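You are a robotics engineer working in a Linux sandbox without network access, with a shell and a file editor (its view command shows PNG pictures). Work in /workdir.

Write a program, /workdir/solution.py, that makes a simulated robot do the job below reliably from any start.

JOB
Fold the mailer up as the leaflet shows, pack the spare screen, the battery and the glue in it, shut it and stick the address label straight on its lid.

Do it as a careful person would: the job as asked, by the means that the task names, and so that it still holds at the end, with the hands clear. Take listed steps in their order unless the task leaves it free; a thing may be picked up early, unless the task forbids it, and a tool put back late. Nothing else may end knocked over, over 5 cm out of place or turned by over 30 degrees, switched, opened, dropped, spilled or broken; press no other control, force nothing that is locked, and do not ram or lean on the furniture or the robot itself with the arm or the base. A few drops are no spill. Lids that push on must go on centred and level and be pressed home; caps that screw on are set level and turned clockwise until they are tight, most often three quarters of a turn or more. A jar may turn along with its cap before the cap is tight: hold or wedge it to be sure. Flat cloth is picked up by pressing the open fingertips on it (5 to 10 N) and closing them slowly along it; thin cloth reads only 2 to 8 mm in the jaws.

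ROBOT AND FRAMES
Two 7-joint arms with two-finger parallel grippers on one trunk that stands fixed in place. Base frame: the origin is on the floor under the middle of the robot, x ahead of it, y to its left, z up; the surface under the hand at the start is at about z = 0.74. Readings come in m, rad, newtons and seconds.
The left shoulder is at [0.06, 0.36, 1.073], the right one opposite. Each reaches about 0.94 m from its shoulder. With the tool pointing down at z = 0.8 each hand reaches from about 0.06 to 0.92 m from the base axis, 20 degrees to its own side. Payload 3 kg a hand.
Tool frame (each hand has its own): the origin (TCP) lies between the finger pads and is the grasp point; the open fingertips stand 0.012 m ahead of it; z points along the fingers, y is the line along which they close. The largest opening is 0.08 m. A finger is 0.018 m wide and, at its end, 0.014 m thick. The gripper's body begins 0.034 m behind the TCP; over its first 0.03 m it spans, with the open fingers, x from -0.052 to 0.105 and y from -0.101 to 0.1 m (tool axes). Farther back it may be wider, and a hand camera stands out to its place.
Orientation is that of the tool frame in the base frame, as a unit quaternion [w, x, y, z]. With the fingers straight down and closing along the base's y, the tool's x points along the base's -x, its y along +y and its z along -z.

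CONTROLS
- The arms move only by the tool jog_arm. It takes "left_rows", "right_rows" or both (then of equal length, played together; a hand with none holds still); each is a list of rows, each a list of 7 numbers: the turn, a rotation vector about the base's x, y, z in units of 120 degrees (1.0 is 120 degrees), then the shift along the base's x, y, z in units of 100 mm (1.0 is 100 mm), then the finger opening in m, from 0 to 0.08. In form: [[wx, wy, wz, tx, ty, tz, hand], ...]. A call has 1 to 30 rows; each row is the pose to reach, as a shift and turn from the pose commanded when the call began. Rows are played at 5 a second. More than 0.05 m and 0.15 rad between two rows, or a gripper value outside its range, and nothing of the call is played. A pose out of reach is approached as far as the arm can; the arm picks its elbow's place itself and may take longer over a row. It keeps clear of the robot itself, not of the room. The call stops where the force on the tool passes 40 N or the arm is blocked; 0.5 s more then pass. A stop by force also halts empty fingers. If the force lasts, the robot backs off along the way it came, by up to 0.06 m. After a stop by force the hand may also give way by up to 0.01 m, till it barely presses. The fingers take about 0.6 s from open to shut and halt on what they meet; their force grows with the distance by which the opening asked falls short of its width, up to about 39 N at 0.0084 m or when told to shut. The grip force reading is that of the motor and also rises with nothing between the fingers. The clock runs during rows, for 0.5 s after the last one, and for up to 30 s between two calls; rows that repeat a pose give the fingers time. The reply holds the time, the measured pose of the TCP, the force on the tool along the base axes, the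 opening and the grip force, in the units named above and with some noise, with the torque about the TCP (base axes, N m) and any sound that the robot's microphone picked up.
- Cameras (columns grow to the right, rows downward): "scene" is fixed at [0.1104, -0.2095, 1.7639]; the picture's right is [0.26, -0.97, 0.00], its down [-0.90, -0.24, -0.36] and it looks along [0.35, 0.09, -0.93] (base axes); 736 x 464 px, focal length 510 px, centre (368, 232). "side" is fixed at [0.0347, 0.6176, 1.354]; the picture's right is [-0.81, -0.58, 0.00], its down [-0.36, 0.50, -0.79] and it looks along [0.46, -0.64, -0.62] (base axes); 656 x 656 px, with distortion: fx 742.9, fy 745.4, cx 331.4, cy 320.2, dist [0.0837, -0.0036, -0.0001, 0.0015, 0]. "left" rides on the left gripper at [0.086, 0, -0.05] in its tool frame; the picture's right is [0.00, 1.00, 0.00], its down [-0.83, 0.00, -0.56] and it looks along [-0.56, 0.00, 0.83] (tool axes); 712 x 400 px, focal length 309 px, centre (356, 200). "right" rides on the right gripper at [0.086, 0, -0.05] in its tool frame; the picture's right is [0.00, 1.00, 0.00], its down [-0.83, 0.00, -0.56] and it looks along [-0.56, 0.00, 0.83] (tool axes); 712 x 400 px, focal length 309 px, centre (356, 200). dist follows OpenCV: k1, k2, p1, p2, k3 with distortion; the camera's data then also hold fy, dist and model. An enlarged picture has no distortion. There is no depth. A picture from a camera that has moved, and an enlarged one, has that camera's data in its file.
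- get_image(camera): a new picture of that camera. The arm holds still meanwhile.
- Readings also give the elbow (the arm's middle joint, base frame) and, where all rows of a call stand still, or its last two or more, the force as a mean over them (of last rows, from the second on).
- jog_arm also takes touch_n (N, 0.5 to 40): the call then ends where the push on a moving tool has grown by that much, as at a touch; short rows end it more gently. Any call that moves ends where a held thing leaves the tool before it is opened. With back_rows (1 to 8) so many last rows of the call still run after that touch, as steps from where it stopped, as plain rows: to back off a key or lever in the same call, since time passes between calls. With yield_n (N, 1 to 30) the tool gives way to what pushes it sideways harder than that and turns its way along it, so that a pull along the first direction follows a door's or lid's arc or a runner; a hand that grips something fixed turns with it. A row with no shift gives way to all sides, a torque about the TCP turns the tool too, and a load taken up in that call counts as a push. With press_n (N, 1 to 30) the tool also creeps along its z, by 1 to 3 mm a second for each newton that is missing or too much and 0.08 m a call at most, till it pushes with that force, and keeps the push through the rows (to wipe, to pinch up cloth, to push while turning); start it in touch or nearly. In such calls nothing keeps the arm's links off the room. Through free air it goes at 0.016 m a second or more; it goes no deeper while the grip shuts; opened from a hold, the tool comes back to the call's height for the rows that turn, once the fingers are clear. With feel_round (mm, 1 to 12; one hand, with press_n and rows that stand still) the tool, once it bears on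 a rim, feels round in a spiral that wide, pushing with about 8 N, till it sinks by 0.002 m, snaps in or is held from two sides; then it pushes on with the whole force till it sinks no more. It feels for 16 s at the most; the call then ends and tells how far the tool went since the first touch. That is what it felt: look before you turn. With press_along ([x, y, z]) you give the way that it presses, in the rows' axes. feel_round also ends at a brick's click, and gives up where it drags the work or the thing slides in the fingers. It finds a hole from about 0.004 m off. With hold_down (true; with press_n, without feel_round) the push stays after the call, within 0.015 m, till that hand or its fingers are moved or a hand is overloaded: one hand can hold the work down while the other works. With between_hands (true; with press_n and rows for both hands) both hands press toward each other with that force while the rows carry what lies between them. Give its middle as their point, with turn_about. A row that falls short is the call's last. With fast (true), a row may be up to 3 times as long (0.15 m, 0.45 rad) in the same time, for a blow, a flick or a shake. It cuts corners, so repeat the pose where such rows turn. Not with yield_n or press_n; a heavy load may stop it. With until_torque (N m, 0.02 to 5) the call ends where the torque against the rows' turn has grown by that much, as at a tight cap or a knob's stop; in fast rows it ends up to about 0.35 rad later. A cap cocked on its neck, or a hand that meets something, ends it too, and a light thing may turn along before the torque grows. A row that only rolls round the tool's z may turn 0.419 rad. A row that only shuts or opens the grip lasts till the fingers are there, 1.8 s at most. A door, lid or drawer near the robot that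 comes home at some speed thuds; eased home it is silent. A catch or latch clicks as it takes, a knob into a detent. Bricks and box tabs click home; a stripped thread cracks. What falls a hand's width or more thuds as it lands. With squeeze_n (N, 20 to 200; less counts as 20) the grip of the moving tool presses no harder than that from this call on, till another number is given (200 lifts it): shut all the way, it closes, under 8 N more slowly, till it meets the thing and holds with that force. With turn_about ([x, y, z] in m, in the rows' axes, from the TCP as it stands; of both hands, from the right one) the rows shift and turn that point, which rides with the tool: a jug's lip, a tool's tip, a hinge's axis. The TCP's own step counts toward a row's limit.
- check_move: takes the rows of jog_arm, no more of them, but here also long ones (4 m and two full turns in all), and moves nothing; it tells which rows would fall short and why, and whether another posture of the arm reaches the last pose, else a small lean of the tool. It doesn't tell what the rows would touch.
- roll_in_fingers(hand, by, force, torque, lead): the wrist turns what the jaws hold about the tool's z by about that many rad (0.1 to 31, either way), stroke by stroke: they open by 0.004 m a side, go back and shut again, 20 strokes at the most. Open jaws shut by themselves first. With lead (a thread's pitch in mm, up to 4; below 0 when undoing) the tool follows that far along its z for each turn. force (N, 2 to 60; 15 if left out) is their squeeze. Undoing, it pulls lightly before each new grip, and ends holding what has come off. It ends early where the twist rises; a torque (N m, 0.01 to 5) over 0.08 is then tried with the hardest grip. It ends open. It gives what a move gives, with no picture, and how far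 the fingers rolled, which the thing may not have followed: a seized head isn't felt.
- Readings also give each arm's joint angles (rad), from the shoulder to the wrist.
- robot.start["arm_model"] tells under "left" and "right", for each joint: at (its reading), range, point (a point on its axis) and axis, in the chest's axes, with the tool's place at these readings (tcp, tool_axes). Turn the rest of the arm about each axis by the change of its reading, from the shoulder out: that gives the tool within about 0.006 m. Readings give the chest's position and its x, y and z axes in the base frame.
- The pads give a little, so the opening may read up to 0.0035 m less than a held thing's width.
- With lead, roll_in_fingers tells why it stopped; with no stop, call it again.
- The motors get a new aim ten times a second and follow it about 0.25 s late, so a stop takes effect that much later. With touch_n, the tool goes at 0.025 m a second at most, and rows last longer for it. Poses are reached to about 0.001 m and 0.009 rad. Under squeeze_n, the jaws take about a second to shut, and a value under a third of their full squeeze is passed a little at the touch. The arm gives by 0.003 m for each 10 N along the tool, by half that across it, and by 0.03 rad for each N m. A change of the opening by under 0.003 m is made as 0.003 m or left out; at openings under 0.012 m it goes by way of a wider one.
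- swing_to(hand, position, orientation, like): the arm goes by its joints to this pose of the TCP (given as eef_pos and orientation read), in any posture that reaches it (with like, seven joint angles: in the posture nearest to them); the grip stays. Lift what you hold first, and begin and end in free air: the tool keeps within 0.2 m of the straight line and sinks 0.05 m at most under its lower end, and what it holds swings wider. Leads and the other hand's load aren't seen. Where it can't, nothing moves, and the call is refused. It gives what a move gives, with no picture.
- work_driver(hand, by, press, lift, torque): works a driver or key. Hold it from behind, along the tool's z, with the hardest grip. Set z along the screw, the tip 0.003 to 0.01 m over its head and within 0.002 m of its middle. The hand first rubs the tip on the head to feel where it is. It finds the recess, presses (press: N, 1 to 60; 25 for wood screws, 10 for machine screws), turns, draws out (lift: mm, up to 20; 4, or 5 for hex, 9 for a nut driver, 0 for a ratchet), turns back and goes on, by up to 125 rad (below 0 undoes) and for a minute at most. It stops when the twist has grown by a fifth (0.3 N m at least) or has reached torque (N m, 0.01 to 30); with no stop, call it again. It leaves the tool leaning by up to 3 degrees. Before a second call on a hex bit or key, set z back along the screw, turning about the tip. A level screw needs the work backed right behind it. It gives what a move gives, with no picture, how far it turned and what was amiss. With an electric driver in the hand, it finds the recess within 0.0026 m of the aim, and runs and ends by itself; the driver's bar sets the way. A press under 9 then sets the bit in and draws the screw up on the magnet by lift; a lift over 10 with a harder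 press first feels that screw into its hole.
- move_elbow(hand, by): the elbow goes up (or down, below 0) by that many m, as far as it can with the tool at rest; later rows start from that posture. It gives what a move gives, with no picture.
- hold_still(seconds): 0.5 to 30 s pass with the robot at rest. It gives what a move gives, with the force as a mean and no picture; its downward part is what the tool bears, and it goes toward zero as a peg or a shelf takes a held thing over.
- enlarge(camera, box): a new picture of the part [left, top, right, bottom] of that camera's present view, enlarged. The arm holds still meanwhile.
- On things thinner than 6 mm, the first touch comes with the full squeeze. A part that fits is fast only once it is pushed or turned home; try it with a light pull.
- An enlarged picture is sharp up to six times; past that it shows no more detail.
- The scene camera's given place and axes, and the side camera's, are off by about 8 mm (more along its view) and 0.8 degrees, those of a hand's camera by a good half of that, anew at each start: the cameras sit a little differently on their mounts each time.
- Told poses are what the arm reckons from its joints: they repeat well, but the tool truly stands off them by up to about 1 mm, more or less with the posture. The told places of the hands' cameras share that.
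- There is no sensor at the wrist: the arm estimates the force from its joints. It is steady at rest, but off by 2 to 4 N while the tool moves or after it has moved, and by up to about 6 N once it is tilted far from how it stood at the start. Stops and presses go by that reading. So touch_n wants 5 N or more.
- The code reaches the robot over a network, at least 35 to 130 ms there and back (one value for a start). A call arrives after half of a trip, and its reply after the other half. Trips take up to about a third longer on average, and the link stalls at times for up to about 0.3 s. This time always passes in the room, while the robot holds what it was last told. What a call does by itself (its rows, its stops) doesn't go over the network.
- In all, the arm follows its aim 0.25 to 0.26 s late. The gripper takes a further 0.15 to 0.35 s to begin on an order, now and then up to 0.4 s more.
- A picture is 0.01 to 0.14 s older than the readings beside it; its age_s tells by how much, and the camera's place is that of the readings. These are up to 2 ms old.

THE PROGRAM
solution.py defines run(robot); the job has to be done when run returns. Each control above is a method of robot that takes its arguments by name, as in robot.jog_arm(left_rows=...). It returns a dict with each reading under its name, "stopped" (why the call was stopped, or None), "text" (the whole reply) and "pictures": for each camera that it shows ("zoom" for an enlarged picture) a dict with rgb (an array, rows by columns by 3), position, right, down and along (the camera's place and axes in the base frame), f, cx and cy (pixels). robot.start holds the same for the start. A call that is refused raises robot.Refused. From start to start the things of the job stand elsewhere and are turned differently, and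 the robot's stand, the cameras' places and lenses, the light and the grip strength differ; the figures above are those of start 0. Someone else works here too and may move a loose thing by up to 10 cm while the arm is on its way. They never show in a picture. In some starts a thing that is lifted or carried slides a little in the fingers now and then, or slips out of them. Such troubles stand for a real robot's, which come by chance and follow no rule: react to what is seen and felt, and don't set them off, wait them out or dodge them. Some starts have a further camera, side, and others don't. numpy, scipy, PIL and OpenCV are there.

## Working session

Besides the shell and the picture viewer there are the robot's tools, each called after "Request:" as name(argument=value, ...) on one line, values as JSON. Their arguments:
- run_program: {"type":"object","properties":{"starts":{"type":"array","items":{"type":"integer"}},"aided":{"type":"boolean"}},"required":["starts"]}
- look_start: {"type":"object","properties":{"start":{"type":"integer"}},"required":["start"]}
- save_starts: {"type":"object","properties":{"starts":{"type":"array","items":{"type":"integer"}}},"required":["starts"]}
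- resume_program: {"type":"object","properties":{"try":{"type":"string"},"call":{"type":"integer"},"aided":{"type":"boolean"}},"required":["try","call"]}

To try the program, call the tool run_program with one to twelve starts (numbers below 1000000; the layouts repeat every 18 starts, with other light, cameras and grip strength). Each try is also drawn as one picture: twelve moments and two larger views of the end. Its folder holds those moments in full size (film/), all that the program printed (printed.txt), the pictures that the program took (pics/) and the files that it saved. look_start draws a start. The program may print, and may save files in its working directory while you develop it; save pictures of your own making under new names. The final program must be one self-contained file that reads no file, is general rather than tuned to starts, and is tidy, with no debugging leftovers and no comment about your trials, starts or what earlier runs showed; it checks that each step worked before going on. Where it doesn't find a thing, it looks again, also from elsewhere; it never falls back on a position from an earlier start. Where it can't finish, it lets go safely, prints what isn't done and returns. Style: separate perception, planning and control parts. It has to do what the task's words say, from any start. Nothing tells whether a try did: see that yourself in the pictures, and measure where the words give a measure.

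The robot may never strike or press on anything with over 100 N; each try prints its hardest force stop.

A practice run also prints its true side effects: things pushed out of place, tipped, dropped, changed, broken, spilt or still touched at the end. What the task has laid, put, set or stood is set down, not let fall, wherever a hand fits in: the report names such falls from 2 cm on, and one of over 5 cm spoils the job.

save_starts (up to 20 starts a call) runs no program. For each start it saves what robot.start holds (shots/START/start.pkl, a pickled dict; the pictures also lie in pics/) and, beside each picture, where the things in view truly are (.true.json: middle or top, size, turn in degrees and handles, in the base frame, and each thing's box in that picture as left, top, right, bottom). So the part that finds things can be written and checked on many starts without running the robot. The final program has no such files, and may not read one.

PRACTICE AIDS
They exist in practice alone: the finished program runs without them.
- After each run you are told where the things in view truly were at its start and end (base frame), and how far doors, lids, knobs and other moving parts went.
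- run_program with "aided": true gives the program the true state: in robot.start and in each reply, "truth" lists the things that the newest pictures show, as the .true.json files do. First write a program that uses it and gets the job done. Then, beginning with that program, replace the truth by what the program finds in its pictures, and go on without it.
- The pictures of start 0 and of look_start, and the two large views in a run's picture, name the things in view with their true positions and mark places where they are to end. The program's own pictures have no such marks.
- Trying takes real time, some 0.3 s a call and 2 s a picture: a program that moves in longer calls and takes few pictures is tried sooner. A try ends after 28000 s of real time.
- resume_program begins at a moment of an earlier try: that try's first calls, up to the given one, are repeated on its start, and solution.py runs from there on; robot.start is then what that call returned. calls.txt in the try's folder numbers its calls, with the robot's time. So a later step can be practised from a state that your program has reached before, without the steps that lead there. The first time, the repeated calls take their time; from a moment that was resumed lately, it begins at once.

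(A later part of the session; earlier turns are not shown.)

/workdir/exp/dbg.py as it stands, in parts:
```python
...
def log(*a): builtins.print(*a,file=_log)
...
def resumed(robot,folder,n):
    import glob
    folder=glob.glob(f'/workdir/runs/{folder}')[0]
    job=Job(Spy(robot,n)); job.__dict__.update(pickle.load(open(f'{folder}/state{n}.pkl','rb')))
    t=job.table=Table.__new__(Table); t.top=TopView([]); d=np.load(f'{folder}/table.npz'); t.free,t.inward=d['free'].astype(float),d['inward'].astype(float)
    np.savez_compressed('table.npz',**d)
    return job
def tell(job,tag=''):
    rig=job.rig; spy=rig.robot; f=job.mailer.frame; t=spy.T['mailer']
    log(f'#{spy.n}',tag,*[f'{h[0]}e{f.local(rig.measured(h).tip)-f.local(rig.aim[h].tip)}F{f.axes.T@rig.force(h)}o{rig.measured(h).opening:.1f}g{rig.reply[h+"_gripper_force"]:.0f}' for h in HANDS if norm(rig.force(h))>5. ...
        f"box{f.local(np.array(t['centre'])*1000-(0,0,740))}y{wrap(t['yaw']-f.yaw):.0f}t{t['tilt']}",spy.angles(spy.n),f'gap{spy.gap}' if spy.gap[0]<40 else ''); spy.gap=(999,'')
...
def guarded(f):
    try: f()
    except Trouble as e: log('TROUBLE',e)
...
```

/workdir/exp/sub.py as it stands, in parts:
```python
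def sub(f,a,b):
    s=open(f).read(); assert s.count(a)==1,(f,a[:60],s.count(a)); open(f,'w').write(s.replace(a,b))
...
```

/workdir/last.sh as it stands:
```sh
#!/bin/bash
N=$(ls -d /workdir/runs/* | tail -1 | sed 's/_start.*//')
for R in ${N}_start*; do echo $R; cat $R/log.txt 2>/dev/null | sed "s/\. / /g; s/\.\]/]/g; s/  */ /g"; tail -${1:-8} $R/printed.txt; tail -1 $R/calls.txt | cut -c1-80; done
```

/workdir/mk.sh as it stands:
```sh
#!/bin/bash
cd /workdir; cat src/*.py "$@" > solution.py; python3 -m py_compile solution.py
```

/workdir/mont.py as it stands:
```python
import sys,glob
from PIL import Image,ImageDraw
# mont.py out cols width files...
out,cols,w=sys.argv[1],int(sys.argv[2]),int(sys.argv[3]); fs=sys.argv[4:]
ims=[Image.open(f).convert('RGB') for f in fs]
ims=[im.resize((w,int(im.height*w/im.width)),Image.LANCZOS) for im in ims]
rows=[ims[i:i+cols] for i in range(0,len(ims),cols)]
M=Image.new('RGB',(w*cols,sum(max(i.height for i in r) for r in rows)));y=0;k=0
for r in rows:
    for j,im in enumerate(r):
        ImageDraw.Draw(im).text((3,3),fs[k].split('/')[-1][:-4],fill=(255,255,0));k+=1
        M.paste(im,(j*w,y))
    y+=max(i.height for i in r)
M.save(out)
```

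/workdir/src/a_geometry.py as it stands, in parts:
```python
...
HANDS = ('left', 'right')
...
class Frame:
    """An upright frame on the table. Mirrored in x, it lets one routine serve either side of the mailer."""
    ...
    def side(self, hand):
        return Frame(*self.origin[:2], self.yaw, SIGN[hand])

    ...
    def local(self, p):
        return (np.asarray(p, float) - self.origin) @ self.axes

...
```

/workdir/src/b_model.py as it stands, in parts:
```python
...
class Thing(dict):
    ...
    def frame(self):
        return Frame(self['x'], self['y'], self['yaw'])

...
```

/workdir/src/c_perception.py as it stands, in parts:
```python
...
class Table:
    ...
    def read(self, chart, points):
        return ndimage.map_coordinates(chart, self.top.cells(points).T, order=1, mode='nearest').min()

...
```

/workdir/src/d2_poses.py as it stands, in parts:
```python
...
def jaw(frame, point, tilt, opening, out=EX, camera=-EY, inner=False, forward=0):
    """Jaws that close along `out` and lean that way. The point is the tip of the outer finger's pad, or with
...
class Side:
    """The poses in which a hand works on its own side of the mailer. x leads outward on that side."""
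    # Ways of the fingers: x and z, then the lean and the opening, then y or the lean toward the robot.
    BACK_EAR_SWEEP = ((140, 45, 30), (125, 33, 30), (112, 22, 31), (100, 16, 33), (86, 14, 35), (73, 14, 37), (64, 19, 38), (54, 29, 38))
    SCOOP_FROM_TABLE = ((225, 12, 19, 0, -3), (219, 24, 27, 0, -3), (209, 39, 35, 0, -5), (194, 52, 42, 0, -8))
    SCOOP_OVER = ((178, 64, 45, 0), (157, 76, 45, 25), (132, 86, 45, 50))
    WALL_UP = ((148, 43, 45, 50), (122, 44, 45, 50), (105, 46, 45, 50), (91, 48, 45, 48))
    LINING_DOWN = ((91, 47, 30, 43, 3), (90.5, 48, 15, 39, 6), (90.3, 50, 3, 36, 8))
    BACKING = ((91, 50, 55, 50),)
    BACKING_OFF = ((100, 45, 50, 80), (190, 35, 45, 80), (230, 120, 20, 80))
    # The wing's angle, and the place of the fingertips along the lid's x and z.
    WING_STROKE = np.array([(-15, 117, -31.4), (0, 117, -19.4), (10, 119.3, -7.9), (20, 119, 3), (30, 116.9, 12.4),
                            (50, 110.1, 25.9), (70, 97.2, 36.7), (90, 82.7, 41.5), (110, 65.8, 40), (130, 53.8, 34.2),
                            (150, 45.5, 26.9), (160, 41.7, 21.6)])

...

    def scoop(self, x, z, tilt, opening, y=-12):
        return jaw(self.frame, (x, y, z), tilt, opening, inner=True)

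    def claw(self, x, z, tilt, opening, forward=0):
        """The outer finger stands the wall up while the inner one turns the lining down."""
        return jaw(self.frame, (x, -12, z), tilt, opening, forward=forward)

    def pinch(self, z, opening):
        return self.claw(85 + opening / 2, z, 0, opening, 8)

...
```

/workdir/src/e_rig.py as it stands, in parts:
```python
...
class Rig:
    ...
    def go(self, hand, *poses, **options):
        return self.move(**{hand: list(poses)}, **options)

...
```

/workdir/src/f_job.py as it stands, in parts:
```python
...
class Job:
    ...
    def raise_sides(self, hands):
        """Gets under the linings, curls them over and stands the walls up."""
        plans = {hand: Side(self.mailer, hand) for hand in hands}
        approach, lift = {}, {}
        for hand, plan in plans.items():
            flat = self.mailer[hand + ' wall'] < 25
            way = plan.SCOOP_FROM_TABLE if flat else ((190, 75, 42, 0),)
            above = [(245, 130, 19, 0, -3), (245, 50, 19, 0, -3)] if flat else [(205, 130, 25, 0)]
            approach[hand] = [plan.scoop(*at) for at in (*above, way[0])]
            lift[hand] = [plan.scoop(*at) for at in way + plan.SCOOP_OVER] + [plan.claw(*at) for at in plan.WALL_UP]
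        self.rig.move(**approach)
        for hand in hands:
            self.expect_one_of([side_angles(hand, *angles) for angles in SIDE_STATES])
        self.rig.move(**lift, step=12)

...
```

Request:
resume_program(try="142_start9", call=353, aided=true)

```text
start 9: the program ran to its end; ended at 858 s after 70 calls; force stops 0; side effects: none; picture: runs/143_start9/film.png
truly, at the start (base frame, m): mailer middle [0.473, -0.015, 0.741], turned 127.0 degrees; spare screen middle [0.601, 0.174, 0.748], turned -12.0 degrees; mailer inside top [0.47, -0.018, 0.743], turned 127.0 degrees; battery middle [0.47, 0.315, 0.748], turned 137.0 degrees; glue middle [0.648, 0.372, 0.749], turned -92.0 degrees; address label middle [0.606, -0.382, 0.815], turned -84.0 degrees; mailer left outer wall middle [0.547, -0.112, 0.741], turned to -0.0 degrees (shut 90.0, open 0.0); mailer left wall top middle [0.569, -0.14, 0.741], turned to -0.0 degrees (shut 90.0, open 0.0); mailer left back ear middle [0.474, -0.149, 0.741], turned to 0.0 degrees (shut 90.0, open 0.0); mailer left inner wall middle [0.59, -0.168, 0.741], turned to -0.0 degrees (shut 90.0, open 0.0); mailer left front ear middle [0.601, -0.051, 0.741], turned to -0.0 degrees (shut 90.0, open 0.0); mailer back wall middle [0.408, -0.065, 0.741], turned to -0.0 degrees (shut 90.0, open 0.0); mailer front wall middle [0.538, 0.034, 0.741], turned to 0.0 degrees (shut 90.0, open 0.0); mailer left lid wing middle [0.407, -0.193, 0.741], turned to 0.0 degrees (shut 90.0, open 0.0); mailer lid middle [0.345, -0.113, 0.741], turned to -0.0 degrees (shut 90.0, open 0.0); mailer right back ear middle [0.345, 0.021, 0.741], turned to 0.0 degrees (shut 90.0, open 0.0)
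truly, at the end (base frame, m): mailer middle [0.453, 0.011, 0.741], turned -88.0 degrees; spare screen middle [0.762, 0.341, 0.748], turned 0.0 degrees; mailer inside top [0.457, 0.011, 0.743], turned -88.0 degrees; battery middle [0.4, 0.517, 0.748], turned 90.0 degrees; glue middle [0.642, 0.58, 0.749], turned 0.0 degrees; address label middle [0.606, -0.382, 0.815], turned -84.0 degrees; mailer left lid wing middle [0.514, 0.114, 0.852], turned to -1.1 degrees (shut 90.0, open 0.0); mailer right lid wing middle [0.515, -0.087, 0.853], turned to 13.3 degrees (shut 90.0, open 0.0); mailer tuck flap middle [0.517, 0.013, 0.929], turned to 12.2 degrees (shut 90.0, open 0.0); mailer left wall top middle [0.449, 0.14, 0.796], turned to 38.2 degrees (shut 90.0, open 0.0); mailer left inner wall middle [0.45, 0.11, 0.811], turned to 68.6 degrees (shut 90.0, open 0.0); mailer right inner wall middle [0.457, -0.09, 0.813], turned to 67.2 degrees (shut 90.0, open 0.0); mailer right wall top middle [0.458, -0.118, 0.796], turned to 35.1 degrees (shut 90.0, open 0.0); mailer left outer wall middle [0.45, 0.12, 0.767], turned to 51.7 degrees (shut 90.0, open 0.0); mailer lid middle [0.517, 0.013, 0.853], turned to 5.0 degrees (shut 90.0, open 0.0); mailer left back ear middle [0.483, 0.098, 0.776], turned to 86.3 degrees (shut 90.0, open 0.0)
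truly, parts that move: mailer left outer wall turns from 90 (shut) to 0 (open) degrees: -0 at the start, -0.1 to 90.4 on the way, 51.7 at the end; mailer left wall top turns from 90 (shut) to 0 (open) degrees: -0 at the start, -0.4 to 69.1 on the way, 38.2 at the end; mailer left back ear turns from 90 (shut) to 0 (open) degrees: 0 at the start, 0 to 90 on the way, 86.3 at the end; mailer left inner wall turns from 90 (shut) to 0 (open) degrees: -0 at the start, -0 to 123.3 on the way, 68.6 at the end; mailer left front ear turns from 90 (shut) to 0 (open) degrees: -0 at the start, -0 to 90.2 on the way, 87.9 at the end; mailer back wall turns from 90 (shut) to 0 (open) degrees: -0 at the start, -0 to 88.9 on the way, 88.9 at the end; mailer front wall turns from 90 (shut) to 0 (open) degrees: 0 at the start, 0 to 90.6 on the way, 90.6 at the end; mailer left lid wing turns from 90 (shut) to 0 (open) degrees: 0 at the start, -1.1 to 0 on the way, -1.1 at the end
```

```bash
cd /workdir; ./last.sh 3 | cut -c1-220
```

```text
/workdir/runs/143_start9
#354 lock_sides
#354 raise_sides
#359 in re[1 1 8]F[ 7 -3 24]o8.9g23 box[1 5 1]y0t0 Liw=58 Riw=121 Lbe=89 Lfe=89 Ltop=4 Low=88 Rtop=58 Row=90 Rbe=90 Rfe=90 
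#360 open re[0 0 3]F[ 2 -4 9]o8.5g39 box[-0 5 2]y0t0 Liw=58 Riw=122 Lbe=89 Lfe=89 Ltop=4 Low=88 Rtop=58 Row=90 Rbe=90 Rfe=90 
#361 pressed re[ 0 0 13]F[ 7 -9 33]o8.7g39 box[-0 5 2]y0t0 Liw=58 Riw=121 Lbe=89 Lfe=89 Ltop=4 Low=88 Rtop=59 Row=90 Rbe=90 Rfe=90 
#362 up re[0 0 3]F[ 1 -1 9]o8.7g38 box[-0 5 2]y0t0 Liw=58 Riw=121 Lbe=89 Lfe=89 Ltop=4 Low=88 Rtop=59 Row=90 Rbe=90 Rfe=90 
#363 pinched re[0 0 3]F[ 1 -1 8]o8.7g39 box[-0 5 2]y0t0 Liw=58 Riw=121 Lbe=89 Lfe=89 Ltop=4 Low=88 Rtop=59 Row=90 Rbe=90 Rfe=90 
#364 open box[1 5 2]y0t0 Liw=59 Riw=122 Lbe=89 Lfe=89 Ltop=4 Low=88 Rtop=57 Row=90 Rbe=90 Rfe=90 
#365 pressed re[ 0 0 13]F[ 8 -9 34]o8.7g39 box[1 5 1]y0t0 Liw=58 Riw=121 Lbe=89 Lfe=89 Ltop=4 Low=88 Rtop=59 Row=90 Rbe=90 Rfe=90 
#366 up re[0 0 3]F[ 2 -4 7]o8.7g39 box[1 5 1]y0t0 Liw=58 Riw=120 Lbe=89 Lfe=89 Ltop=4 Low=88 Rtop=60 Row=90 Rbe=90 Rfe=90 
#367 pinched re[0 0 3]F[ 2 -3 8]o8.7g39 box[1 5 1]y0t0 Liw=58 Riw=120 Lbe=89 Lfe=89 Ltop=4 Low=88 Rtop=60 Row=90 Rbe=90 Rfe=90 
#368 open box[1 6 1]y0t0 Liw=59 Riw=122 Lbe=89 Lfe=89 Ltop=4 Low=87 Rtop=57 Row=90 Rbe=90 Rfe=90 
#369 pressed re[ 0 0 12]F[ 8 -6 32]o10.0g6 box[1 6 1]y0t0 Liw=58 Riw=116 Lbe=89 Lfe=89 Ltop=4 Low=88 Rtop=62 Row=90 Rbe=90 Rfe=90 
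#370 up re[0 0 3]F[2 0 7]o9.6g4 box[1 6 2]y0t0 Liw=58 Riw=117 Lbe=89 Lfe=89 Ltop=4 Low=88 Rtop=62 Row=90 Rbe=90 Rfe=90 
#371 pinched re[0 0 3]F[ 2 -2 8]o8.9g37 box[-0 6 2]y0t0 Liw=58 Riw=118 Lbe=89 Lfe=89 Ltop=4 Low=88 Rtop=62 Row=90 Rbe=90 Rfe=90 
#372 open box[1 6 2]y0t0 Liw=58 Riw=121 Lbe=89 Lfe=89 Ltop=4 Low=88 Rtop=58 Row=90 Rbe=90 Rfe=90 
#373 pressed re[-0 1 12]F[ 5 -6 32]o9.2g14 box[-0 6 2]y0t0 Liw=57 Riw=117 Lbe=89 Lfe=89 Ltop=4 Low=89 Rtop=63 Row=90 Rbe=90 Rfe=90 
#374 up re[-0 0 3]F[-1 1 6]o9.5g4 box[-0 6 2]y0t0 Liw=57 Riw=118 Lbe=89 Lfe=89 Ltop=4 Low=89 Rtop=61 Row=90 Rbe=90 Rfe=90 
#375 pinched re[-0 0 3]F[-1 1 6]o8.7g38 box[-0 6 2]y0t0 Liw=57 Riw=118 Lbe=89 Lfe=89 Ltop=4 Low=89 Rtop=61 Row=90 Rbe=90 Rfe=90 
#376 open box[-0 6 1]y0t0 Liw=58 Riw=121 Lbe=89 Lfe=89 Ltop=4 Low=88 Rtop=59 Row=90 Rbe=90 Rfe=90 
#377 pressed re[-0 0 12]F[ 8 -7 30]o9.7g6 box[-0 6 1]y0t0 Liw=57 Riw=115 Lbe=89 Lfe=89 Ltop=4 Low=88 Rtop=64 Row=90 Rbe=90 Rfe=90 
#378 up re[0 0 2]F[ 3 -0 7]o9.5g5 box[-0 6 2]y0t0 Liw=57 Riw=116 Lbe=89 Lfe=89 Ltop=4 Low=89 Rtop=63 Row=90 Rbe=90 Rfe=90 
#379 pinched re[-0 0 2]F[ 2 -1 7]o8.9g39 box[-0 6 2]y0t0 Liw=57 Riw=117 Lbe=89 Lfe=89 Ltop=4 Low=89 Rtop=63 Row=90 Rbe=90 Rfe=90 
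#380 off box[7 6 6]y0t3 Liw=62 Riw=82 Lbe=88 Lfe=89 Ltop=5 Low=86 Rtop=40 Row=83 Rbe=88 Rfe=90 
#384 in le[-1 0 3]F[-4 -1 12]o11.4g12 box[-3 6 1]y0t0 Liw=123 Riw=68 Lbe=90 Lfe=90 Ltop=52 Low=90 Rtop=35 Row=85 Rbe=89 Rfe=90 
 #385 STOP stopped in row 1 (left hand): the held thing left the tool; the commanded pose is now the measured one
#386 open le[-0 0 3]F[-2 -0 7]o8.5g39 box[-0 6 2]y-1t0 Liw=121 Riw=68 Lbe=90 Lfe=90 Ltop=58 Low=90 Rtop=35 Row=87 Rbe=89 Rfe=90 
#387 pressed le[-0 0 13]F[-7 -6 36]o8.5g40 box[-0 6 2]y0t0 Liw=121 Riw=68 Lbe=90 Lfe=90 Ltop=59 Low=90 Rtop=35 Row=88 Rbe=89 Rfe=90 
#388 up le[0 0 3]F[-3 -1 10]o8.5g38 box[-0 6 2]y0t0 Liw=120 Riw=68 Lbe=90 Lfe=90 Ltop=59 Low=90 Rtop=35 Row=88 Rbe=89 Rfe=90 
#389 pinched le[0 1 3]F[-3 -1 10]o8.9g21 box[-0 6 2]y0t1 Liw=120 Riw=68 Lbe=90 Lfe=90 Ltop=59 Low=90 Rtop=35 Row=88 Rbe=89 Rfe=90 
#390 open box[-1 6 2]y0t0 Liw=122 Riw=68 Lbe=90 Lfe=90 Ltop=57 Low=90 Rtop=35 Row=86 Rbe=88 Rfe=90 
#391 pressed le[ 1 1 12]F[-6 -5 32]o9.2g13 box[1 7 2]y0t0 Liw=115 Riw=68 Lbe=90 Lfe=90 Ltop=65 Low=90 Rtop=35 Row=88 Rbe=89 Rfe=90 
#392 up box[1 7 2]y0t1 Liw=117 Riw=68 Lbe=90 Lfe=90 Ltop=63 Low=90 Rtop=35 Row=89 Rbe=89 Rfe=90 
 #393 STOP stopped in row 1 (left hand): the held thing left the tool; the commanded pose is now the measured one
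#394 pinched le[1 1 3]F[-1 3 7]o8.9g18 box[1 7 2]y0t0 Liw=117 Riw=68 Lbe=90 Lfe=90 Ltop=62 Low=90 Rtop=35 Row=89 Rbe=89 Rfe=90 
#395 open box[-0 7 1]y0t0 Liw=120 Riw=67 Lbe=90 Lfe=90 Ltop=59 Low=90 Rtop=35 Row=88 Rbe=89 Rfe=90 
#396 pressed le[ 1 1 12]F[-3 -1 31]o9.9g6 box[1 7 2]y-1t0 Liw=113 Riw=67 Lbe=90 Lfe=90 Ltop=66 Low=90 Rtop=35 Row=88 Rbe=89 Rfe=90 
 #397 STOP stopped in row 1 (left hand): the held thing left the tool; the commanded pose is now the measured one
#398 up le[1 0 3]F[-1 -0 8]o8.9g39 box[1 7 2]y0t0 Liw=116 Riw=67 Lbe=90 Lfe=90 Ltop=64 Low=90 Rtop=35 Row=88 Rbe=89 Rfe=90 
#399 pinched le[1 0 3]F[1 0 8]o9.0g20 box[1 7 2]y0t1 Liw=116 Riw=67 Lbe=90 Lfe=90 Ltop=64 Low=90 Rtop=35 Row=88 Rbe=89 Rfe=90 
#400 open box[-0 7 2]y0t0 Liw=119 Riw=67 Lbe=90 Lfe=90 Ltop=61 Low=90 Rtop=35 Row=88 Rbe=89 Rfe=90 
#401 pressed le[ 0 0 12]F[-8 -4 34]o9.2g11 box[-0 7 3]y0t1 Liw=111 Riw=67 Lbe=90 Lfe=90 Ltop=69 Low=90 Rtop=35 Row=87 Rbe=89 Rfe=90 
 #402 STOP stopped in row 1 (left hand): the held thing left the tool; the commanded pose is now the measured one
#403 up le[1 0 3]F[ 1 -1 8]o9.2g3 box[1 7 2]y0t0 Liw=115 Riw=67 Lbe=90 Lfe=90 Ltop=65 Low=90 Rtop=35 Row=89 Rbe=89 Rfe=90 
#404 pinched le[1 1 3]F[ 0 -1 7]o9.0g19 box[1 8 2]y0t0 Liw=115 Riw=67 Lbe=90 Lfe=90 Ltop=65 Low=90 Rtop=35 Row=89 Rbe=89 Rfe=90 
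#405 open box[1 8 2]y0t0 Liw=117 Riw=67 Lbe=90 Lfe=90 Ltop=63 Low=90 Rtop=35 Row=88 Rbe=89 Rfe=90 
#406 pressed le[ 0 1 12]F[-6 -4 30]o9.3g12 box[-0 8 3]y0t1 Liw=111 Riw=67 Lbe=90 Lfe=90 Ltop=69 Low=90 Rtop=35 Row=87 Rbe=89 Rfe=90 
 #407 STOP stopped in row 1 (left hand): the held thing left the tool; the commanded pose is now the measured one
 #408 STOP stopped in row 1 (left hand): the held thing left the tool; the commanded pose is now the measured one
#409 up le[1 1 3]F[-1 -0 7]o8.9g39 box[1 8 2]y0t0 Liw=116 Riw=67 Lbe=90 Lfe=90 Ltop=64 Low=90 Rtop=35 Row=88 Rbe=89 Rfe=90 
#410 pinched le[1 1 3]F[-1 0 7]o9.0g20 box[1 8 2]y0t0 Liw=116 Riw=67 Lbe=90 Lfe=90 Ltop=64 Low=90 Rtop=35 Row=88 Rbe=89 Rfe=90 
#411 off box[-13 7 15]y-1t8 Liw=86 Riw=67 Lbe=88 Lfe=89 Ltop=45 Low=85 Rtop=35 Row=79 Rbe=89 Rfe=90 
#423 look 455,13,-88 s0.85 err 2,2,0 F=89 B=82 LID=3(5) Low=58(52) Ltop=54(38) Liw=57(69) Row=50(51) Rtop=25(35) Riw=46(67) Rfe=95(90) Rbe=96(88) Rwing=0(13) |F37
423 857.5 s jog_arm
```

```bash
cd /workdir; cat > exp/t2.py <<'EOF'
def run(robot):
    from PIL import Image
    r=robot.hold_still(seconds=0.5)
    for t in r['truth']: log({k:v for k,v in t.items() if k in('name','centre','size','now','yaw','tilt')})
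    log(r['text'])
    Image.fromarray(robot.get_image(camera='right')['pictures']['right']['rgb']).save('a.png')
    Image.fromarray(robot.get_image(camera='left')['pictures']['left']['rgb']).save('b.png')
    r=robot.enlarge(camera='right',box=[236,200,476,400]); Image.fromarray(r['pictures']['zoom']['rgb']).save('c.png')
    for t in r['truth']: log({k:v for k,v in t.items() if k in('name','now')})
    r=robot.get_image(camera='scene'); Image.fromarray(r['pictures']['scene']['rgb']).save('d.png')
    for t in r['truth']: log({k:v for k,v in t.items() if k in('name','now')})
EOF
./mk.sh exp/dbg.py exp/t2.py
```

```text
(no output)
```

Request:
resume_program(try="143_start9", call=361, aided=true)

```text
start 9: the program ran to its end; ended at 769 s after 5 calls; force stops 0; side effects: order mailer right side is still touched; order mailer right inner is still touched; order mailer left side is still touched; order mailer left inner is still touched; order mailer right roll is still touched; picture: runs/144_start9/film.png
truly, at the start (base frame, m): mailer middle [0.473, -0.015, 0.741], turned 127.0 degrees; spare screen middle [0.601, 0.174, 0.748], turned -12.0 degrees; mailer inside top [0.47, -0.018, 0.743], turned 127.0 degrees; battery middle [0.47, 0.315, 0.748], turned 137.0 degrees; glue middle [0.648, 0.372, 0.749], turned -92.0 degrees; address label middle [0.606, -0.382, 0.815], turned -84.0 degrees; mailer left outer wall middle [0.547, -0.112, 0.741], turned to -0.0 degrees (shut 90.0, open 0.0); mailer left wall top middle [0.569, -0.14, 0.741], turned to -0.0 degrees (shut 90.0, open 0.0); mailer left back ear middle [0.474, -0.149, 0.741], turned to 0.0 degrees (shut 90.0, open 0.0); mailer left inner wall middle [0.59, -0.168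, 0.741], turned to -0.0 degrees (shut 90.0, open 0.0); mailer left front ear middle [0.601, -0.051, 0.741], turned to -0.0 degrees (shut 90.0, open 0.0); mailer back wall middle [0.408, -0.065, 0.741], turned to -0.0 degrees (shut 90.0, open 0.0); mailer front wall middle [0.538, 0.034, 0.741], turned to 0.0 degrees (shut 90.0, open 0.0); mailer left lid wing middle [0.407, -0.193, 0.741], turned to 0.0 degrees (shut 90.0, open 0.0); mailer lid middle [0.345, -0.113, 0.741], turned to -0.0 degrees (shut 90.0, open 0.0); mailer right back ear middle [0.345, 0.021, 0.741], turned to 0.0 degrees (shut 90.0, open 0.0)
truly, at the end (base frame, m): mailer middle [0.454, 0.022, 0.742], turned -89.0 degrees; spare screen middle [0.762, 0.341, 0.748], turned 0.0 degrees; mailer inside top [0.458, 0.022, 0.743], turned -89.0 degrees; battery middle [0.4, 0.517, 0.748], turned 90.0 degrees; glue middle [0.642, 0.58, 0.749], turned 0.0 degrees; address label middle [0.606, -0.382, 0.815], turned -84.0 degrees; mailer right front ear middle [0.428, -0.064, 0.772], turned to 89.9 degrees (shut 90.0, open 0.0); mailer left wall top middle [0.452, 0.112, 0.81], turned to 3.7 degrees (shut 90.0, open 0.0); mailer right inner wall middle [0.456, -0.06, 0.778], turned to 120.3 degrees (shut 90.0, open 0.0); mailer right outer wall middle [0.456, -0.066, 0.774], turned to 90.4 degrees (shut 90.0, open 0.0); mailer left inner wall middle [0.453, 0.084, 0.829], turned to 57.8 degrees (shut 90.0, open 0.0); mailer right wall top middle [0.456, -0.063, 0.808], turned to 59.2 degrees (shut 90.0, open 0.0); mailer left front ear middle [0.425, 0.106, 0.773], turned to 89.3 degrees (shut 90.0, open 0.0); mailer left outer wall middle [0.452, 0.111, 0.774], turned to 88.3 degrees (shut 90.0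, open 0.0); mailer right back ear middle [0.491, -0.063, 0.777], turned to 89.9 degrees (shut 90.0, open 0.0); mailer left back ear middle [0.488, 0.108, 0.777], turned to 88.9 degrees (shut 90.0, open 0.0)
truly, parts that move: mailer left outer wall turns from 90 (shut) to 0 (open) degrees: -0 at the start, -0 to 90.4 on the way, 88.3 at the end; mailer left wall top turns from 90 (shut) to 0 (open) degrees: -0 at the start, -0.4 to 6.1 on the way, 3.7 at the end; mailer left back ear turns from 90 (shut) to 0 (open) degrees: 0 at the start, 0 to 90 on the way, 88.9 at the end; mailer left inner wall turns from 90 (shut) to 0 (open) degrees: -0 at the start, -0 to 71 on the way, 57.8 at the end; mailer left front ear turns from 90 (shut) to 0 (open) degrees: -0 at the start, -0 to 90 on the way, 89.3 at the end; mailer back wall turns from 90 (shut) to 0 (open) degrees: -0 at the start, -0 to -0 on the way, -0 at the end; mailer front wall turns from 90 (shut) to 0 (open) degrees: 0 at the start, 0 to 0 on the way, 0 at the end; mailer left lid wing turns from 90 (shut) to 0 (open) degrees: 0 at the start, 0 to 0 on the way, 0 at the end
```

```bash
cd /workdir; cat runs/144_start9/log.txt | cut -c1-200; python3 mont.py /tmp/m.png 2 700 runs/144_start9/{a,b,c,d}.png
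```

```text
{'name': 'mailer', 'centre': [0.454, 0.022, 0.742], 'size': [0.176, 0.098, 0.003], 'yaw': -89.0, 'tilt': 0}
{'name': 'spare screen', 'centre': [0.762, 0.341, 0.748], 'size': [0.132, 0.058, 0.016], 'yaw': 0.0, 'tilt': 0}
{'name': 'mailer inside', 'size': [0.132, 0.071], 'yaw': -89.0}
{'name': 'battery', 'centre': [0.4, 0.517, 0.748], 'size': [0.085, 0.048, 0.016], 'yaw': 90.0, 'tilt': 0}
{'name': 'glue', 'centre': [0.642, 0.58, 0.749], 'size': [0.115, 0.024, 0.018], 'yaw': 0.0, 'tilt': 0}
{'name': 'address label', 'centre': [0.606, -0.382, 0.815], 'size': [0.06, 0.085, 0.0], 'yaw': -84.0, 'tilt': 0}
{'name': 'mailer right front ear', 'centre': [0.428, -0.064, 0.772], 'now': 89.9}
{'name': 'mailer left wall top', 'centre': [0.452, 0.112, 0.81], 'now': 3.7}
{'name': 'mailer right inner wall', 'centre': [0.456, -0.06, 0.778], 'now': 120.6}
{'name': 'mailer right outer wall', 'centre': [0.456, -0.066, 0.774], 'now': 90.4}
{'name': 'mailer left inner wall', 'centre': [0.453, 0.084, 0.829], 'now': 57.8}
{'name': 'mailer right wall top', 'centre': [0.456, -0.063, 0.808], 'now': 59.0}
{'name': 'mailer left front ear', 'centre': [0.425, 0.106, 0.773], 'now': 89.3}
{'name': 'mailer left outer wall', 'centre': [0.452, 0.111, 0.774], 'now': 88.3}
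{'name': 'mailer right back ear', 'centre': [0.491, -0.063, 0.777], 'now': 89.9}
{'name': 'mailer left back ear', 'centre': [0.488, 0.108, 0.777], 'now': 88.9}
time_s: 767.5
left_eef_pos: [0.4351, 0.1081, 0.8181]
left_orientation: [0.006, -0.005, 0.888, -0.46]
left_contact_force: [4.3, 0.9, 0.0]
left_mean force: [4.26, 0.85, -0.05]
left_wrist_torque: [-0.32, 0.22, -0.15]
left_opening: 0.0501
left_gripper_force: 0.3
left_joint angles: [0.101, 0.326, 0.262, 2.529, 1.702, 0.801, -1.23]
left_elbow: [0.2338, 0.3209, 1.347]
right_eef_pos: [0.4367, -0.0636, 0.7789]
right_orientation: [0.065, -0.008, 0.998, 0.001]
right_contact_force: [-8.3, -6.6, 32.8]
right_mean force: [-8.39, -6.57, 32.82]
right_wrist_torque: [-0.27, 0.14, 0.27]
right_opening: 0.0087
right_gripper_force: 38.7
right_joint angles: [1.145, 0.454, -0.367, 2.48, 0.431, 0.155, 0.38]
right_elbow: [0.173, -0.1831, 1.3231]
chest position: [-0.0007, 0.0001, 1.073]
chest axes: [[1.0, 0.0, 0.0006], [0.0, 1.0, 0.0], [-0.0006, 0.0, 1.0]]
{'name': 'mailer'}
{'name': 'spare screen'}
{'name': 'mailer inside'}
{'name': 'battery'}
{'name': 'glue'}
{'name': 'address label'}
{'name': 'mailer right front ear', 'now': 89.9}
{'name': 'mailer left wall top', 'now': 3.7}
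{'name': 'mailer right inner wall', 'now': 120.4}
{'name': 'mailer right outer wall', 'now': 90.4}
{'name': 'mailer left inner wall', 'now': 57.8}
{'name': 'mailer right wall top', 'now': 59.1}
{'name': 'mailer left front ear', 'now': 89.3}
{'name': 'mailer left outer wall', 'now': 88.3}
{'name': 'mailer right back ear', 'now': 89.9}
{'name': 'mailer left back ear', 'now': 88.9}
{'name': 'mailer'}
{'name': 'spare screen'}
{'name': 'mailer inside'}
{'name': 'battery'}
{'name': 'glue'}
{'name': 'address label'}
{'name': 'mailer right front ear', 'now': 89.9}
{'name': 'mailer left wall top', 'now': 3.7}
{'name': 'mailer right inner wall', 'now': 120.4}
{'name': 'mailer right outer wall', 'now': 90.4}
{'name': 'mailer left inner wall', 'now': 57.8}
{'name': 'mailer right wall top', 'now': 59.2}
{'name': 'mailer left front ear', 'now': 89.3}
{'name': 'mailer left outer wall', 'now': 88.3}
{'name': 'mailer right back ear', 'now': 89.9}
{'name': 'mailer left back ear', 'now': 88.9}
```

View /tmp/m.png

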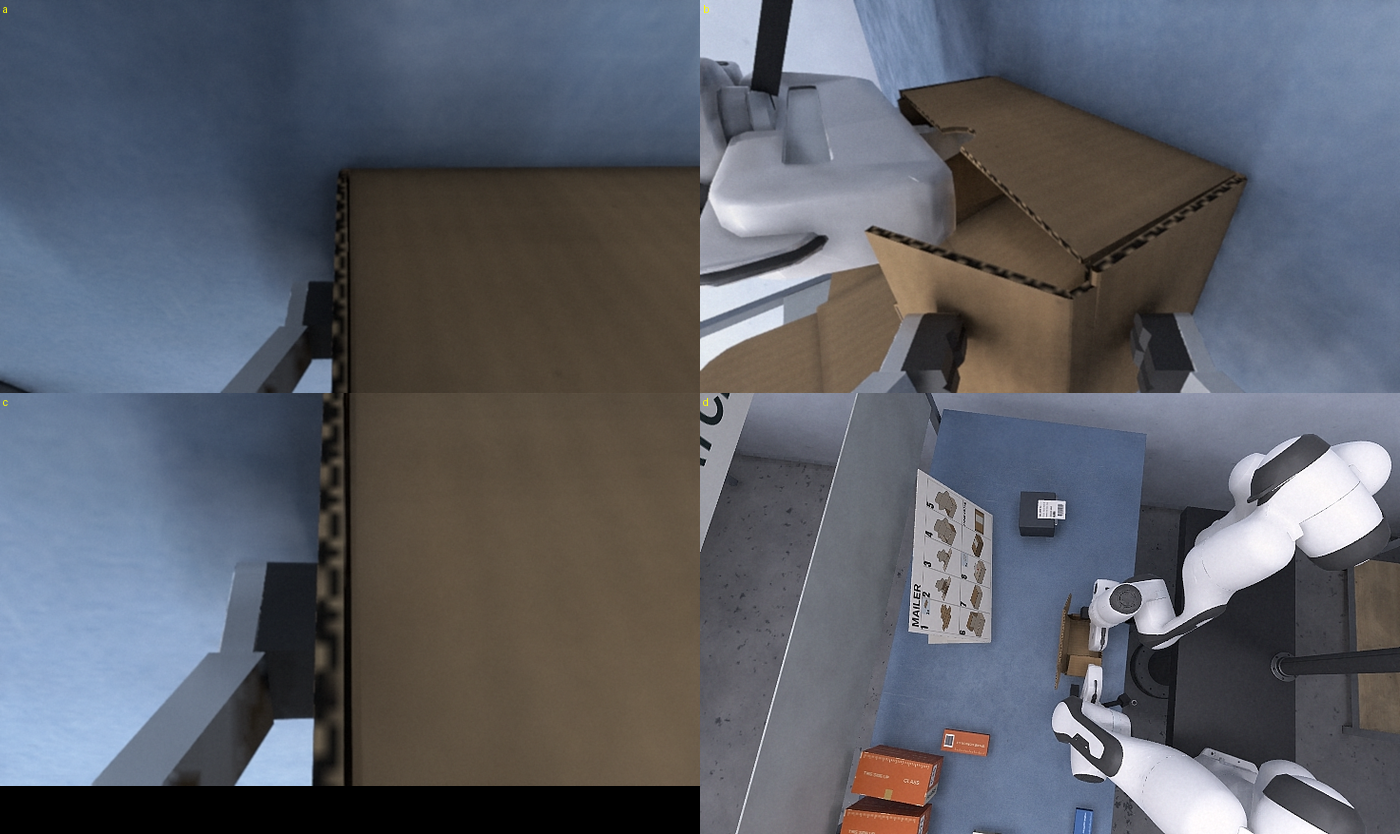

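```bash
cd /workdir; cat >> exp/dbg.py <<'EOF'
def ears(job):
    """F and B from the ears' true middles"""
    spy=job.rig.robot; t=spy.T['mailer']; f=Frame(t['centre'][0]*1000,t['centre'][1]*1000,t['yaw']); out=''
    for w,s in (('front',-1),('back',1)):
        P=[f.local(np.array(spy.T[n]['centre'])*1000-(0,0,740)) for h in HANDS if spy.fresh.get(n:=f'mailer {h} {w} ear',0)>=spy.n]
        if P: p=np.mean(P,axis=0); out+=f' {w[0].upper()}~{np.degrees(np.arctan2(p[2]-1.5,s*p[1]-49))-35.4:.0f}'
    return out
def stepwise(job,**k):
    """every pose of a move in a call of its own"""
    move=job.rig.move
    def m(**k):
        P={h:k.pop(h) for h in HANDS if h in k}
        for i in range(max(map(len,P.values()))):
            try: move(**{h:[p[min(i,len(p)-1)]] for h,p in P.items()},**k)
            finally: tell(job,' '.join(f'{h[0]}{job.mailer.frame.side(h).local(p[min(i,len(p)-1)].tip)}' for h,p in P.items())+ears(job))
    job.rig.move=m
EOF
cat > exp/t2.py <<'EOF'
def main(robot):
    job=resumed(robot,'142_start9',353); rig=job.rig
    stepwise(job)
    job.raise_sides(['right','left'])
    plan,other=Side(job.mailer,'right'),Side(job.mailer,'left')
    rig.go('left', *[other.claw(*at) for at in other.BACKING], step=12)
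    rig.go('right', *[plan.claw(*at) for at in (plan.WALL_UP[-1], *plan.LINING_DOWN)], step=8)
    rig.go('right', plan.pinch(40, 24), plan.pinch(31, 6), plan.pinch(25, 6), step=8)
def run(robot): guarded(lambda: main(robot))
EOF
./mk.sh exp/dbg.py exp/t2.py
```

```text
(no output)
```

Request:
resume_program(try="142_start9", call=353, aided=true)

```text
start 9: the program ran to its end; ended at 776 s after 23 calls; force stops 0; side effects: order mailer right side is still touched; order mailer right inner is still touched; order mailer left side is still touched; order mailer left inner is still touched; picture: runs/145_start9/film.png
truly, at the start (base frame, m): mailer middle [0.473, -0.015, 0.741], turned 127.0 degrees; spare screen middle [0.601, 0.174, 0.748], turned -12.0 degrees; mailer inside top [0.47, -0.018, 0.743], turned 127.0 degrees; battery middle [0.47, 0.315, 0.748], turned 137.0 degrees; glue middle [0.648, 0.372, 0.749], turned -92.0 degrees; address label middle [0.606, -0.382, 0.815], turned -84.0 degrees; mailer left outer wall middle [0.547, -0.112, 0.741], turned to -0.0 degrees (shut 90.0, open 0.0); mailer left wall top middle [0.569, -0.14, 0.741], turned to -0.0 degrees (shut 90.0, open 0.0); mailer left back ear middle [0.474, -0.149, 0.741], turned to 0.0 degrees (shut 90.0, open 0.0); mailer left inner wall middle [0.59, -0.168, 0.741], turned to -0.0 degrees (shut 90.0, open 0.0); mailer left front ear middle [0.601, -0.051, 0.741], turned to -0.0 degrees (shut 90.0, open 0.0); mailer back wall middle [0.408, -0.065, 0.741], turned to -0.0 degrees (shut 90.0, open 0.0); mailer front wall middle [0.538, 0.034, 0.741], turned to 0.0 degrees (shut 90.0, open 0.0); mailer left lid wing middle [0.407, -0.193, 0.741], turned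 to 0.0 degrees (shut 90.0, open 0.0); mailer lid middle [0.345, -0.113, 0.741], turned to -0.0 degrees (shut 90.0, open 0.0); mailer right back ear middle [0.345, 0.021, 0.741], turned to 0.0 degrees (shut 90.0, open 0.0)
truly, at the end (base frame, m): mailer middle [0.452, 0.021, 0.741], turned -89.0 degrees; spare screen middle [0.762, 0.341, 0.748], turned 0.0 degrees; mailer inside top [0.456, 0.021, 0.743], turned -89.0 degrees; battery middle [0.4, 0.517, 0.748], turned 90.0 degrees; glue middle [0.642, 0.58, 0.749], turned 0.0 degrees; address label middle [0.606, -0.382, 0.815], turned -84.0 degrees; mailer left wall top middle [0.449, 0.112, 0.81], turned to 3.2 degrees (shut 90.0, open 0.0); mailer right front ear middle [0.427, -0.064, 0.772], turned to 89.9 degrees (shut 90.0, open 0.0); mailer right inner wall middle [0.454, -0.061, 0.778], turned to 120.4 degrees (shut 90.0, open 0.0); mailer right outer wall middle [0.454, -0.067, 0.774], turned to 90.4 degrees (shut 90.0, open 0.0); mailer right wall top middle [0.454, -0.064, 0.808], turned to 59.1 degrees (shut 90.0, open 0.0); mailer left inner wall middle [0.45, 0.085, 0.83], turned to 58.0 degrees (shut 90.0, open 0.0); mailer left outer wall middle [0.449, 0.111, 0.774], turned to 87.8 degrees (shut 90.0, open 0.0); mailer left front ear middle [0.422, 0.106, 0.772], turned to 89.3 degrees (shut 90.0, open 0.0); mailer right back ear middle [0.489, -0.063, 0.777], turned to 90.0 degrees (shut 90.0, open 0.0); mailer left back ear middle [0.485, 0.107, 0.777], turned to 88.8 degrees (shut 90.0, open 0.0)
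truly, parts that move: mailer left outer wall turns from 90 (shut) to 0 (open) degrees: -0 at the start, -0 to 90.2 on the way, 87.8 at the end; mailer left wall top turns from 90 (shut) to 0 (open) degrees: -0 at the start, -0.4 to 11.9 on the way, 3.2 at the end; mailer left back ear turns from 90 (shut) to 0 (open) degrees: 0 at the start, 0 to 89.8 on the way, 88.8 at the end; mailer left inner wall turns from 90 (shut) to 0 (open) degrees: -0 at the start, -0 to 91 on the way, 58 at the end; mailer left front ear turns from 90 (shut) to 0 (open) degrees: -0 at the start, -0 to 89.7 on the way, 89.3 at the end; mailer back wall turns from 90 (shut) to 0 (open) degrees: -0 at the start, -0 to -0 on the way, -0 at the end; mailer front wall turns from 90 (shut) to 0 (open) degrees: 0 at the start, 0 to 0 on the way, 0 at the end; mailer left lid wing turns from 90 (shut) to 0 (open) degrees: 0 at the start, 0 to 0 on the way, 0 at the end
```

```bash
cd /workdir; ./last.sh 3 | cut -c1-220
```

```text
/workdir/runs/145_start9
#354 raise_sides
#355 l[258 -3 126] r[258 -3 126] F~90 B~87 box[ 1 -1 2]y-1t0 Liw=29 Riw=28 Rbe=89 Rfe=92 
#356 l[258 -3 46] r[258 -3 46] F~90 B~87 box[ 1 -1 2]y-1t0 Liw=29 Riw=28 Rbe=89 Rfe=92 
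#357 l[238 -3 8] r[238 -3 8] F~90 B~88 box[ 1 -1 2]y-1t0 Liw=29 Riw=28 Lbe=86 Lfe=88 Rbe=89 Rfe=92 
#358 l[238 -3 8] r[238 -3 8] F~90 B~88 box[ 1 -1 2]y-1t0 Liw=29 Riw=28 Lbe=86 Lfe=88 Rbe=89 Rfe=92 
#359 l[231 -3 18] r[231 -3 18] F~90 B~88 box[ 1 -1 2]y-1t0 Liw=29 Riw=28 Lbe=86 Lfe=88 Rbe=89 Rfe=92 
#360 l[220 -5 31] r[220 -5 31] F~90 B~88 box[ 1 -3 1]y-1t0 Liw=36 Riw=36 Lbe=86 Lfe=88 Ltop=2 Rtop=2 Rbe=89 Rfe=92 
#361 l[204 -8 43] r[204 -8 43] F~90 B~88 box[ 1 -4 2]y-1t0 Liw=44 Riw=45 Lbe=86 Lfe=88 Ltop=5 Low=4 Rtop=5 Row=4 Rbe=89 Rfe=92 
#362 l[187 -12 55] r[187 -12 55] F~90 B~87 box[ 1 -8 1]y-1t0 Liw=55 Riw=55 Lfe=88 Ltop=8 Low=8 Rtop=8 Row=8 Rbe=88 Rfe=92 
#363 l[175 -12 58] r[175 -12 58] F~90 B~87 box[ 1 -8 2]y-1t0 Liw=66 Riw=66 Lfe=88 Ltop=12 Low=15 Rtop=11 Row=16 Rbe=88 Rfe=92 
#364 l[159 -12 59] r[159 -12 59] F~90 B~88 box[-0 -8 1]y-1t0 Liw=74 Riw=74 Lbe=86 Lfe=88 Ltop=12 Low=27 Rtop=12 Row=27 Rbe=88 Rfe=92 
#365 l[130 -12 61] r[130 -12 61] F~90 B~88 box[-0 -8 1]y-1t0 Liw=85 Riw=84 Lbe=86 Lfe=88 Ltop=12 Low=41 Rtop=12 Row=41 Rbe=88 Rfe=92 
#366 l[104 -12 62] r[104 -12 62] F~90 B~88 box[-0 -8 1]y-1t0 Liw=91 Riw=90 Lbe=86 Lfe=88 Ltop=11 Low=57 Rtop=11 Row=57 Rbe=88 Rfe=92 
#367 l[ 87 -12 64] r[ 87 -12 64] F~89 B~87 box[-15 -8 2]y0t0 Liw=73 Riw=89 Lbe=90 Lfe=90 Ltop=5 Low=90 Rtop=10 Row=58 Rbe=88 Rfe=92 
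#368 l[ 74 -12 65] r[ 74 -12 65] F~89 B~76 box[-1 -2 1]y3t0 Liw=71 Riw=72 Lbe=90 Lfe=90 Ltop=6 Low=90 Rtop=4 Row=90 Rbe=90 Rfe=92 
#369 l[ 77 -12 70] F~90 B~75 box[-0 -2 1]y3t0 Liw=57 Riw=72 Lbe=89 Lfe=89 Ltop=3 Low=89 Rtop=5 Row=90 Rbe=90 Rfe=92 
#370 r[ 74 -12 65] F~90 B~75 box[-0 -2 1]y3t0 Liw=57 Riw=72 Lbe=89 Lfe=89 Ltop=3 Low=89 Rtop=5 Row=90 Rbe=90 Rfe=92 
#371 r[ 72 -13 58] F~90 B~75 box[-0 -2 1]y3t0 Liw=57 Riw=90 Lbe=89 Lfe=89 Ltop=3 Low=89 Rtop=10 Row=90 Rbe=90 Rfe=92 
#372 r[ 72 -13 53] F~90 B~75 box[-1 -1 1]y2t0 Liw=55 Riw=109 Lbe=90 Lfe=90 Ltop=3 Low=90 Rtop=9 Row=89 Rbe=89 Rfe=92 
#373 r[ 72 -12 51] F~90 B~77 box[-0 0 1]y2t0 Liw=57 Riw=117 Lbe=89 Lfe=89 Ltop=3 Low=89 Rtop=9 Row=89 Rbe=89 Rfe=92 
#374 r[ 85 -12 40] F~90 B~76 box[5 0 1]y2t0 Liw=61 Riw=132 Lbe=87 Lfe=89 Ltop=4 Low=84 Rtop=19 Row=90 Rbe=90 Rfe=92 
#375 r[ 85 -12 31] F~90 B~76 re[1 1 4]F[ 5 1 10]o8.9g24 box[1 3 1]y1t0 Liw=58 Riw=123 Lbe=89 Lfe=89 Ltop=3 Low=88 Rtop=56 Row=90 Rbe=90 Rfe=90 
#376 r[ 85 -12 25] F~90 B~76 re[ 1 1 10]F[ 8 -3 26]o8.9g23 box[1 3 1]y0t0 Liw=58 Riw=120 Lbe=89 Lfe=89 Ltop=3 Low=88 Rtop=59 Row=90 Rbe=90 Rfe=90 
376 775.7 s jog_arm
```

```bash
cd /workdir; cat > /tmp/e.py <<'EOF'
exec(open('exp/sub.py').read())
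sub(Q,"SCOOP_FROM_TABLE = ((225, 12, 19, 0, -3), (219, 24, 27, 0, -3), (209, 39, 35, 0, -5), (194, 52, 42, 0, -8))","SCOOP_FROM_TABLE = ((225, 12, 19, 0), (219, 24, 27, 0), (209, 39, 35, 0), (194, 52, 42, 0))")
sub(Q,"""    def scoop(self, x, z, tilt, opening, y=-12):
        return jaw(self.frame, (x, y, z), tilt, opening, inner=True)""","""    def scoop(self, x, z, tilt, opening):
        return jaw(self.frame, (x, self.AHEAD_OF_WING, z), tilt, opening, inner=True)""")
sub(Q,"return jaw(self.frame, (x, -12, z), tilt, opening, forward=forward)","return jaw(self.frame, (x, self.AHEAD_OF_WING, z), tilt, opening, forward=forward)")
sub(Q,"    # Ways of the fingers: x and z, then the lean and the opening, then y or the lean toward the robot.\n    BACK_EAR_SWEEP = ((140, 45, 30), (125, 33, 30), (112, 22, 31), (100, 16, 33), (86, 14, 35), (73, 14, 37), (64, 19, 38), (54, 29, 38))\n",
"    BACK_EAR_SWEEP = ((140, 45, 30), (125, 33, 30), (112, 22, 31), (100, 16, 33), (86, 14, 35), (73, 14, 37), (64, 19, 38), (54, 29, 38))\n    # Ways of the fingers at a side wall, all at one y: x and z, the lean, the opening and the lean toward the robot.\n    AHEAD_OF_WING = -16\n")
sub(J,"[(245, 130, 19, 0, -3), (245, 50, 19, 0, -3)]","[(245, 130, 19, 0), (245, 50, 19, 0)]")
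EOF
cat exp/sub.py; python3 /tmp/e.py
cat >> exp/t2.py <<'EOF'
EOF
sed -i 's/^    rig.go(.right., plan.pinch(40, 24).*/    job.press_lining_home("right")/' exp/t2.py; ./mk.sh exp/dbg.py exp/t2.py
```

```text
def sub(f,a,b):
    s=open(f).read(); assert s.count(a)==1,(f,a[:60],s.count(a)); open(f,'w').write(s.replace(a,b))
def between(f,a,b,new):
    s=open(f).read(); assert s.count(a)==1,(f,a,s.count(a)); i=s.index(a); j=s.index(b,i) if b else len(s); open(f,'w').write(s[:i]+new+s[j:])
J='/workdir/src/f_job.py'; P='/workdir/src/c_perception.py'; L='/workdir/src/d1_layout.py'; Q='/workdir/src/d2_poses.py'; R='/workdir/src/e_rig.py'; M='/workdir/src/b_model.py'; G='/workdir/src/a_geometry.py'; D='/workdir/exp/dbg.py'
```

Request:
resume_program(try="142_start9", call=353, aided=true)

```text
start 9: the program ran to its end; ended at 789 s after 34 calls; force stops 0; side effects: order mailer left side is still touched; order mailer left inner is still touched; picture: runs/146_start9/film.png
truly, at the start (base frame, m): mailer middle [0.473, -0.015, 0.741], turned 127.0 degrees; spare screen middle [0.601, 0.174, 0.748], turned -12.0 degrees; mailer inside top [0.47, -0.018, 0.743], turned 127.0 degrees; battery middle [0.47, 0.315, 0.748], turned 137.0 degrees; glue middle [0.648, 0.372, 0.749], turned -92.0 degrees; address label middle [0.606, -0.382, 0.815], turned -84.0 degrees; mailer left outer wall middle [0.547, -0.112, 0.741], turned to -0.0 degrees (shut 90.0, open 0.0); mailer left wall top middle [0.569, -0.14, 0.741], turned to -0.0 degrees (shut 90.0, open 0.0); mailer left back ear middle [0.474, -0.149, 0.741], turned to 0.0 degrees (shut 90.0, open 0.0); mailer left inner wall middle [0.59, -0.168, 0.741], turned to -0.0 degrees (shut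 90.0, open 0.0); mailer left front ear middle [0.601, -0.051, 0.741], turned to -0.0 degrees (shut 90.0, open 0.0); mailer back wall middle [0.408, -0.065, 0.741], turned to -0.0 degrees (shut 90.0, open 0.0); mailer front wall middle [0.538, 0.034, 0.741], turned to 0.0 degrees (shut 90.0, open 0.0); mailer left lid wing middle [0.407, -0.193, 0.741], turned to 0.0 degrees (shut 90.0, open 0.0); mailer lid middle [0.345, -0.113, 0.741], turned to -0.0 degrees (shut 90.0, open 0.0); mailer right back ear middle [0.345, 0.021, 0.741], turned to 0.0 degrees (shut 90.0, open 0.0)
truly, at the end (base frame, m): mailer middle [0.449, 0.018, 0.741], turned -89.0 degrees; spare screen middle [0.762, 0.341, 0.748], turned 0.0 degrees; mailer inside top [0.453, 0.018, 0.743], turned -89.0 degrees; battery middle [0.4, 0.517, 0.748], turned 90.0 degrees; glue middle [0.642, 0.58, 0.749], turned 0.0 degrees; address label middle [0.606, -0.382, 0.815], turned -84.0 degrees; mailer left wall top middle [0.447, 0.113, 0.81], turned to 3.8 degrees (shut 90.0, open 0.0); mailer right wall top middle [0.451, -0.067, 0.807], turned to 87.5 degrees (shut 90.0, open 0.0); mailer left inner wall middle [0.448, 0.086, 0.829], turned to 62.1 degrees (shut 90.0, open 0.0); mailer right inner wall middle [0.451, -0.063, 0.775], turned to 91.9 degrees (shut 90.0, open 0.0); mailer right front ear middle [0.423, -0.067, 0.772], turned to 89.4 degrees (shut 90.0, open 0.0); mailer right outer wall middle [0.451, -0.07, 0.774], turned to 89.6 degrees (shut 90.0, open 0.0); mailer left outer wall middle [0.447, 0.11, 0.774], turned to 84.3 degrees (shut 90.0, open 0.0); mailer left front ear middle [0.42, 0.103, 0.772], turned to 89.0 degrees (shut 90.0, open 0.0); mailer right back ear middle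 [0.479, -0.066, 0.773], turned to 89.4 degrees (shut 90.0, open 0.0); mailer left back ear middle [0.476, 0.104, 0.773], turned to 88.8 degrees (shut 90.0, open 0.0)
truly, parts that move: mailer left outer wall turns from 90 (shut) to 0 (open) degrees: -0 at the start, -0 to 89 on the way, 84.3 at the end; mailer left wall top turns from 90 (shut) to 0 (open) degrees: -0 at the start, -0.4 to 11.8 on the way, 3.8 at the end; mailer left back ear turns from 90 (shut) to 0 (open) degrees: 0 at the start, 0 to 89.3 on the way, 88.8 at the end; mailer left inner wall turns from 90 (shut) to 0 (open) degrees: -0 at the start, -0 to 91.3 on the way, 62.1 at the end; mailer left front ear turns from 90 (shut) to 0 (open) degrees: -0 at the start, -0 to 89.4 on the way, 89 at the end; mailer back wall turns from 90 (shut) to 0 (open) degrees: -0 at the start, -0 to -0 on the way, -0 at the end; mailer front wall turns from 90 (shut) to 0 (open) degrees: 0 at the start, 0 to 0 on the way, 0 at the end; mailer left lid wing turns from 90 (shut) to 0 (open) degrees: 0 at the start, 0 to 0 on the way, 0 at the end
```

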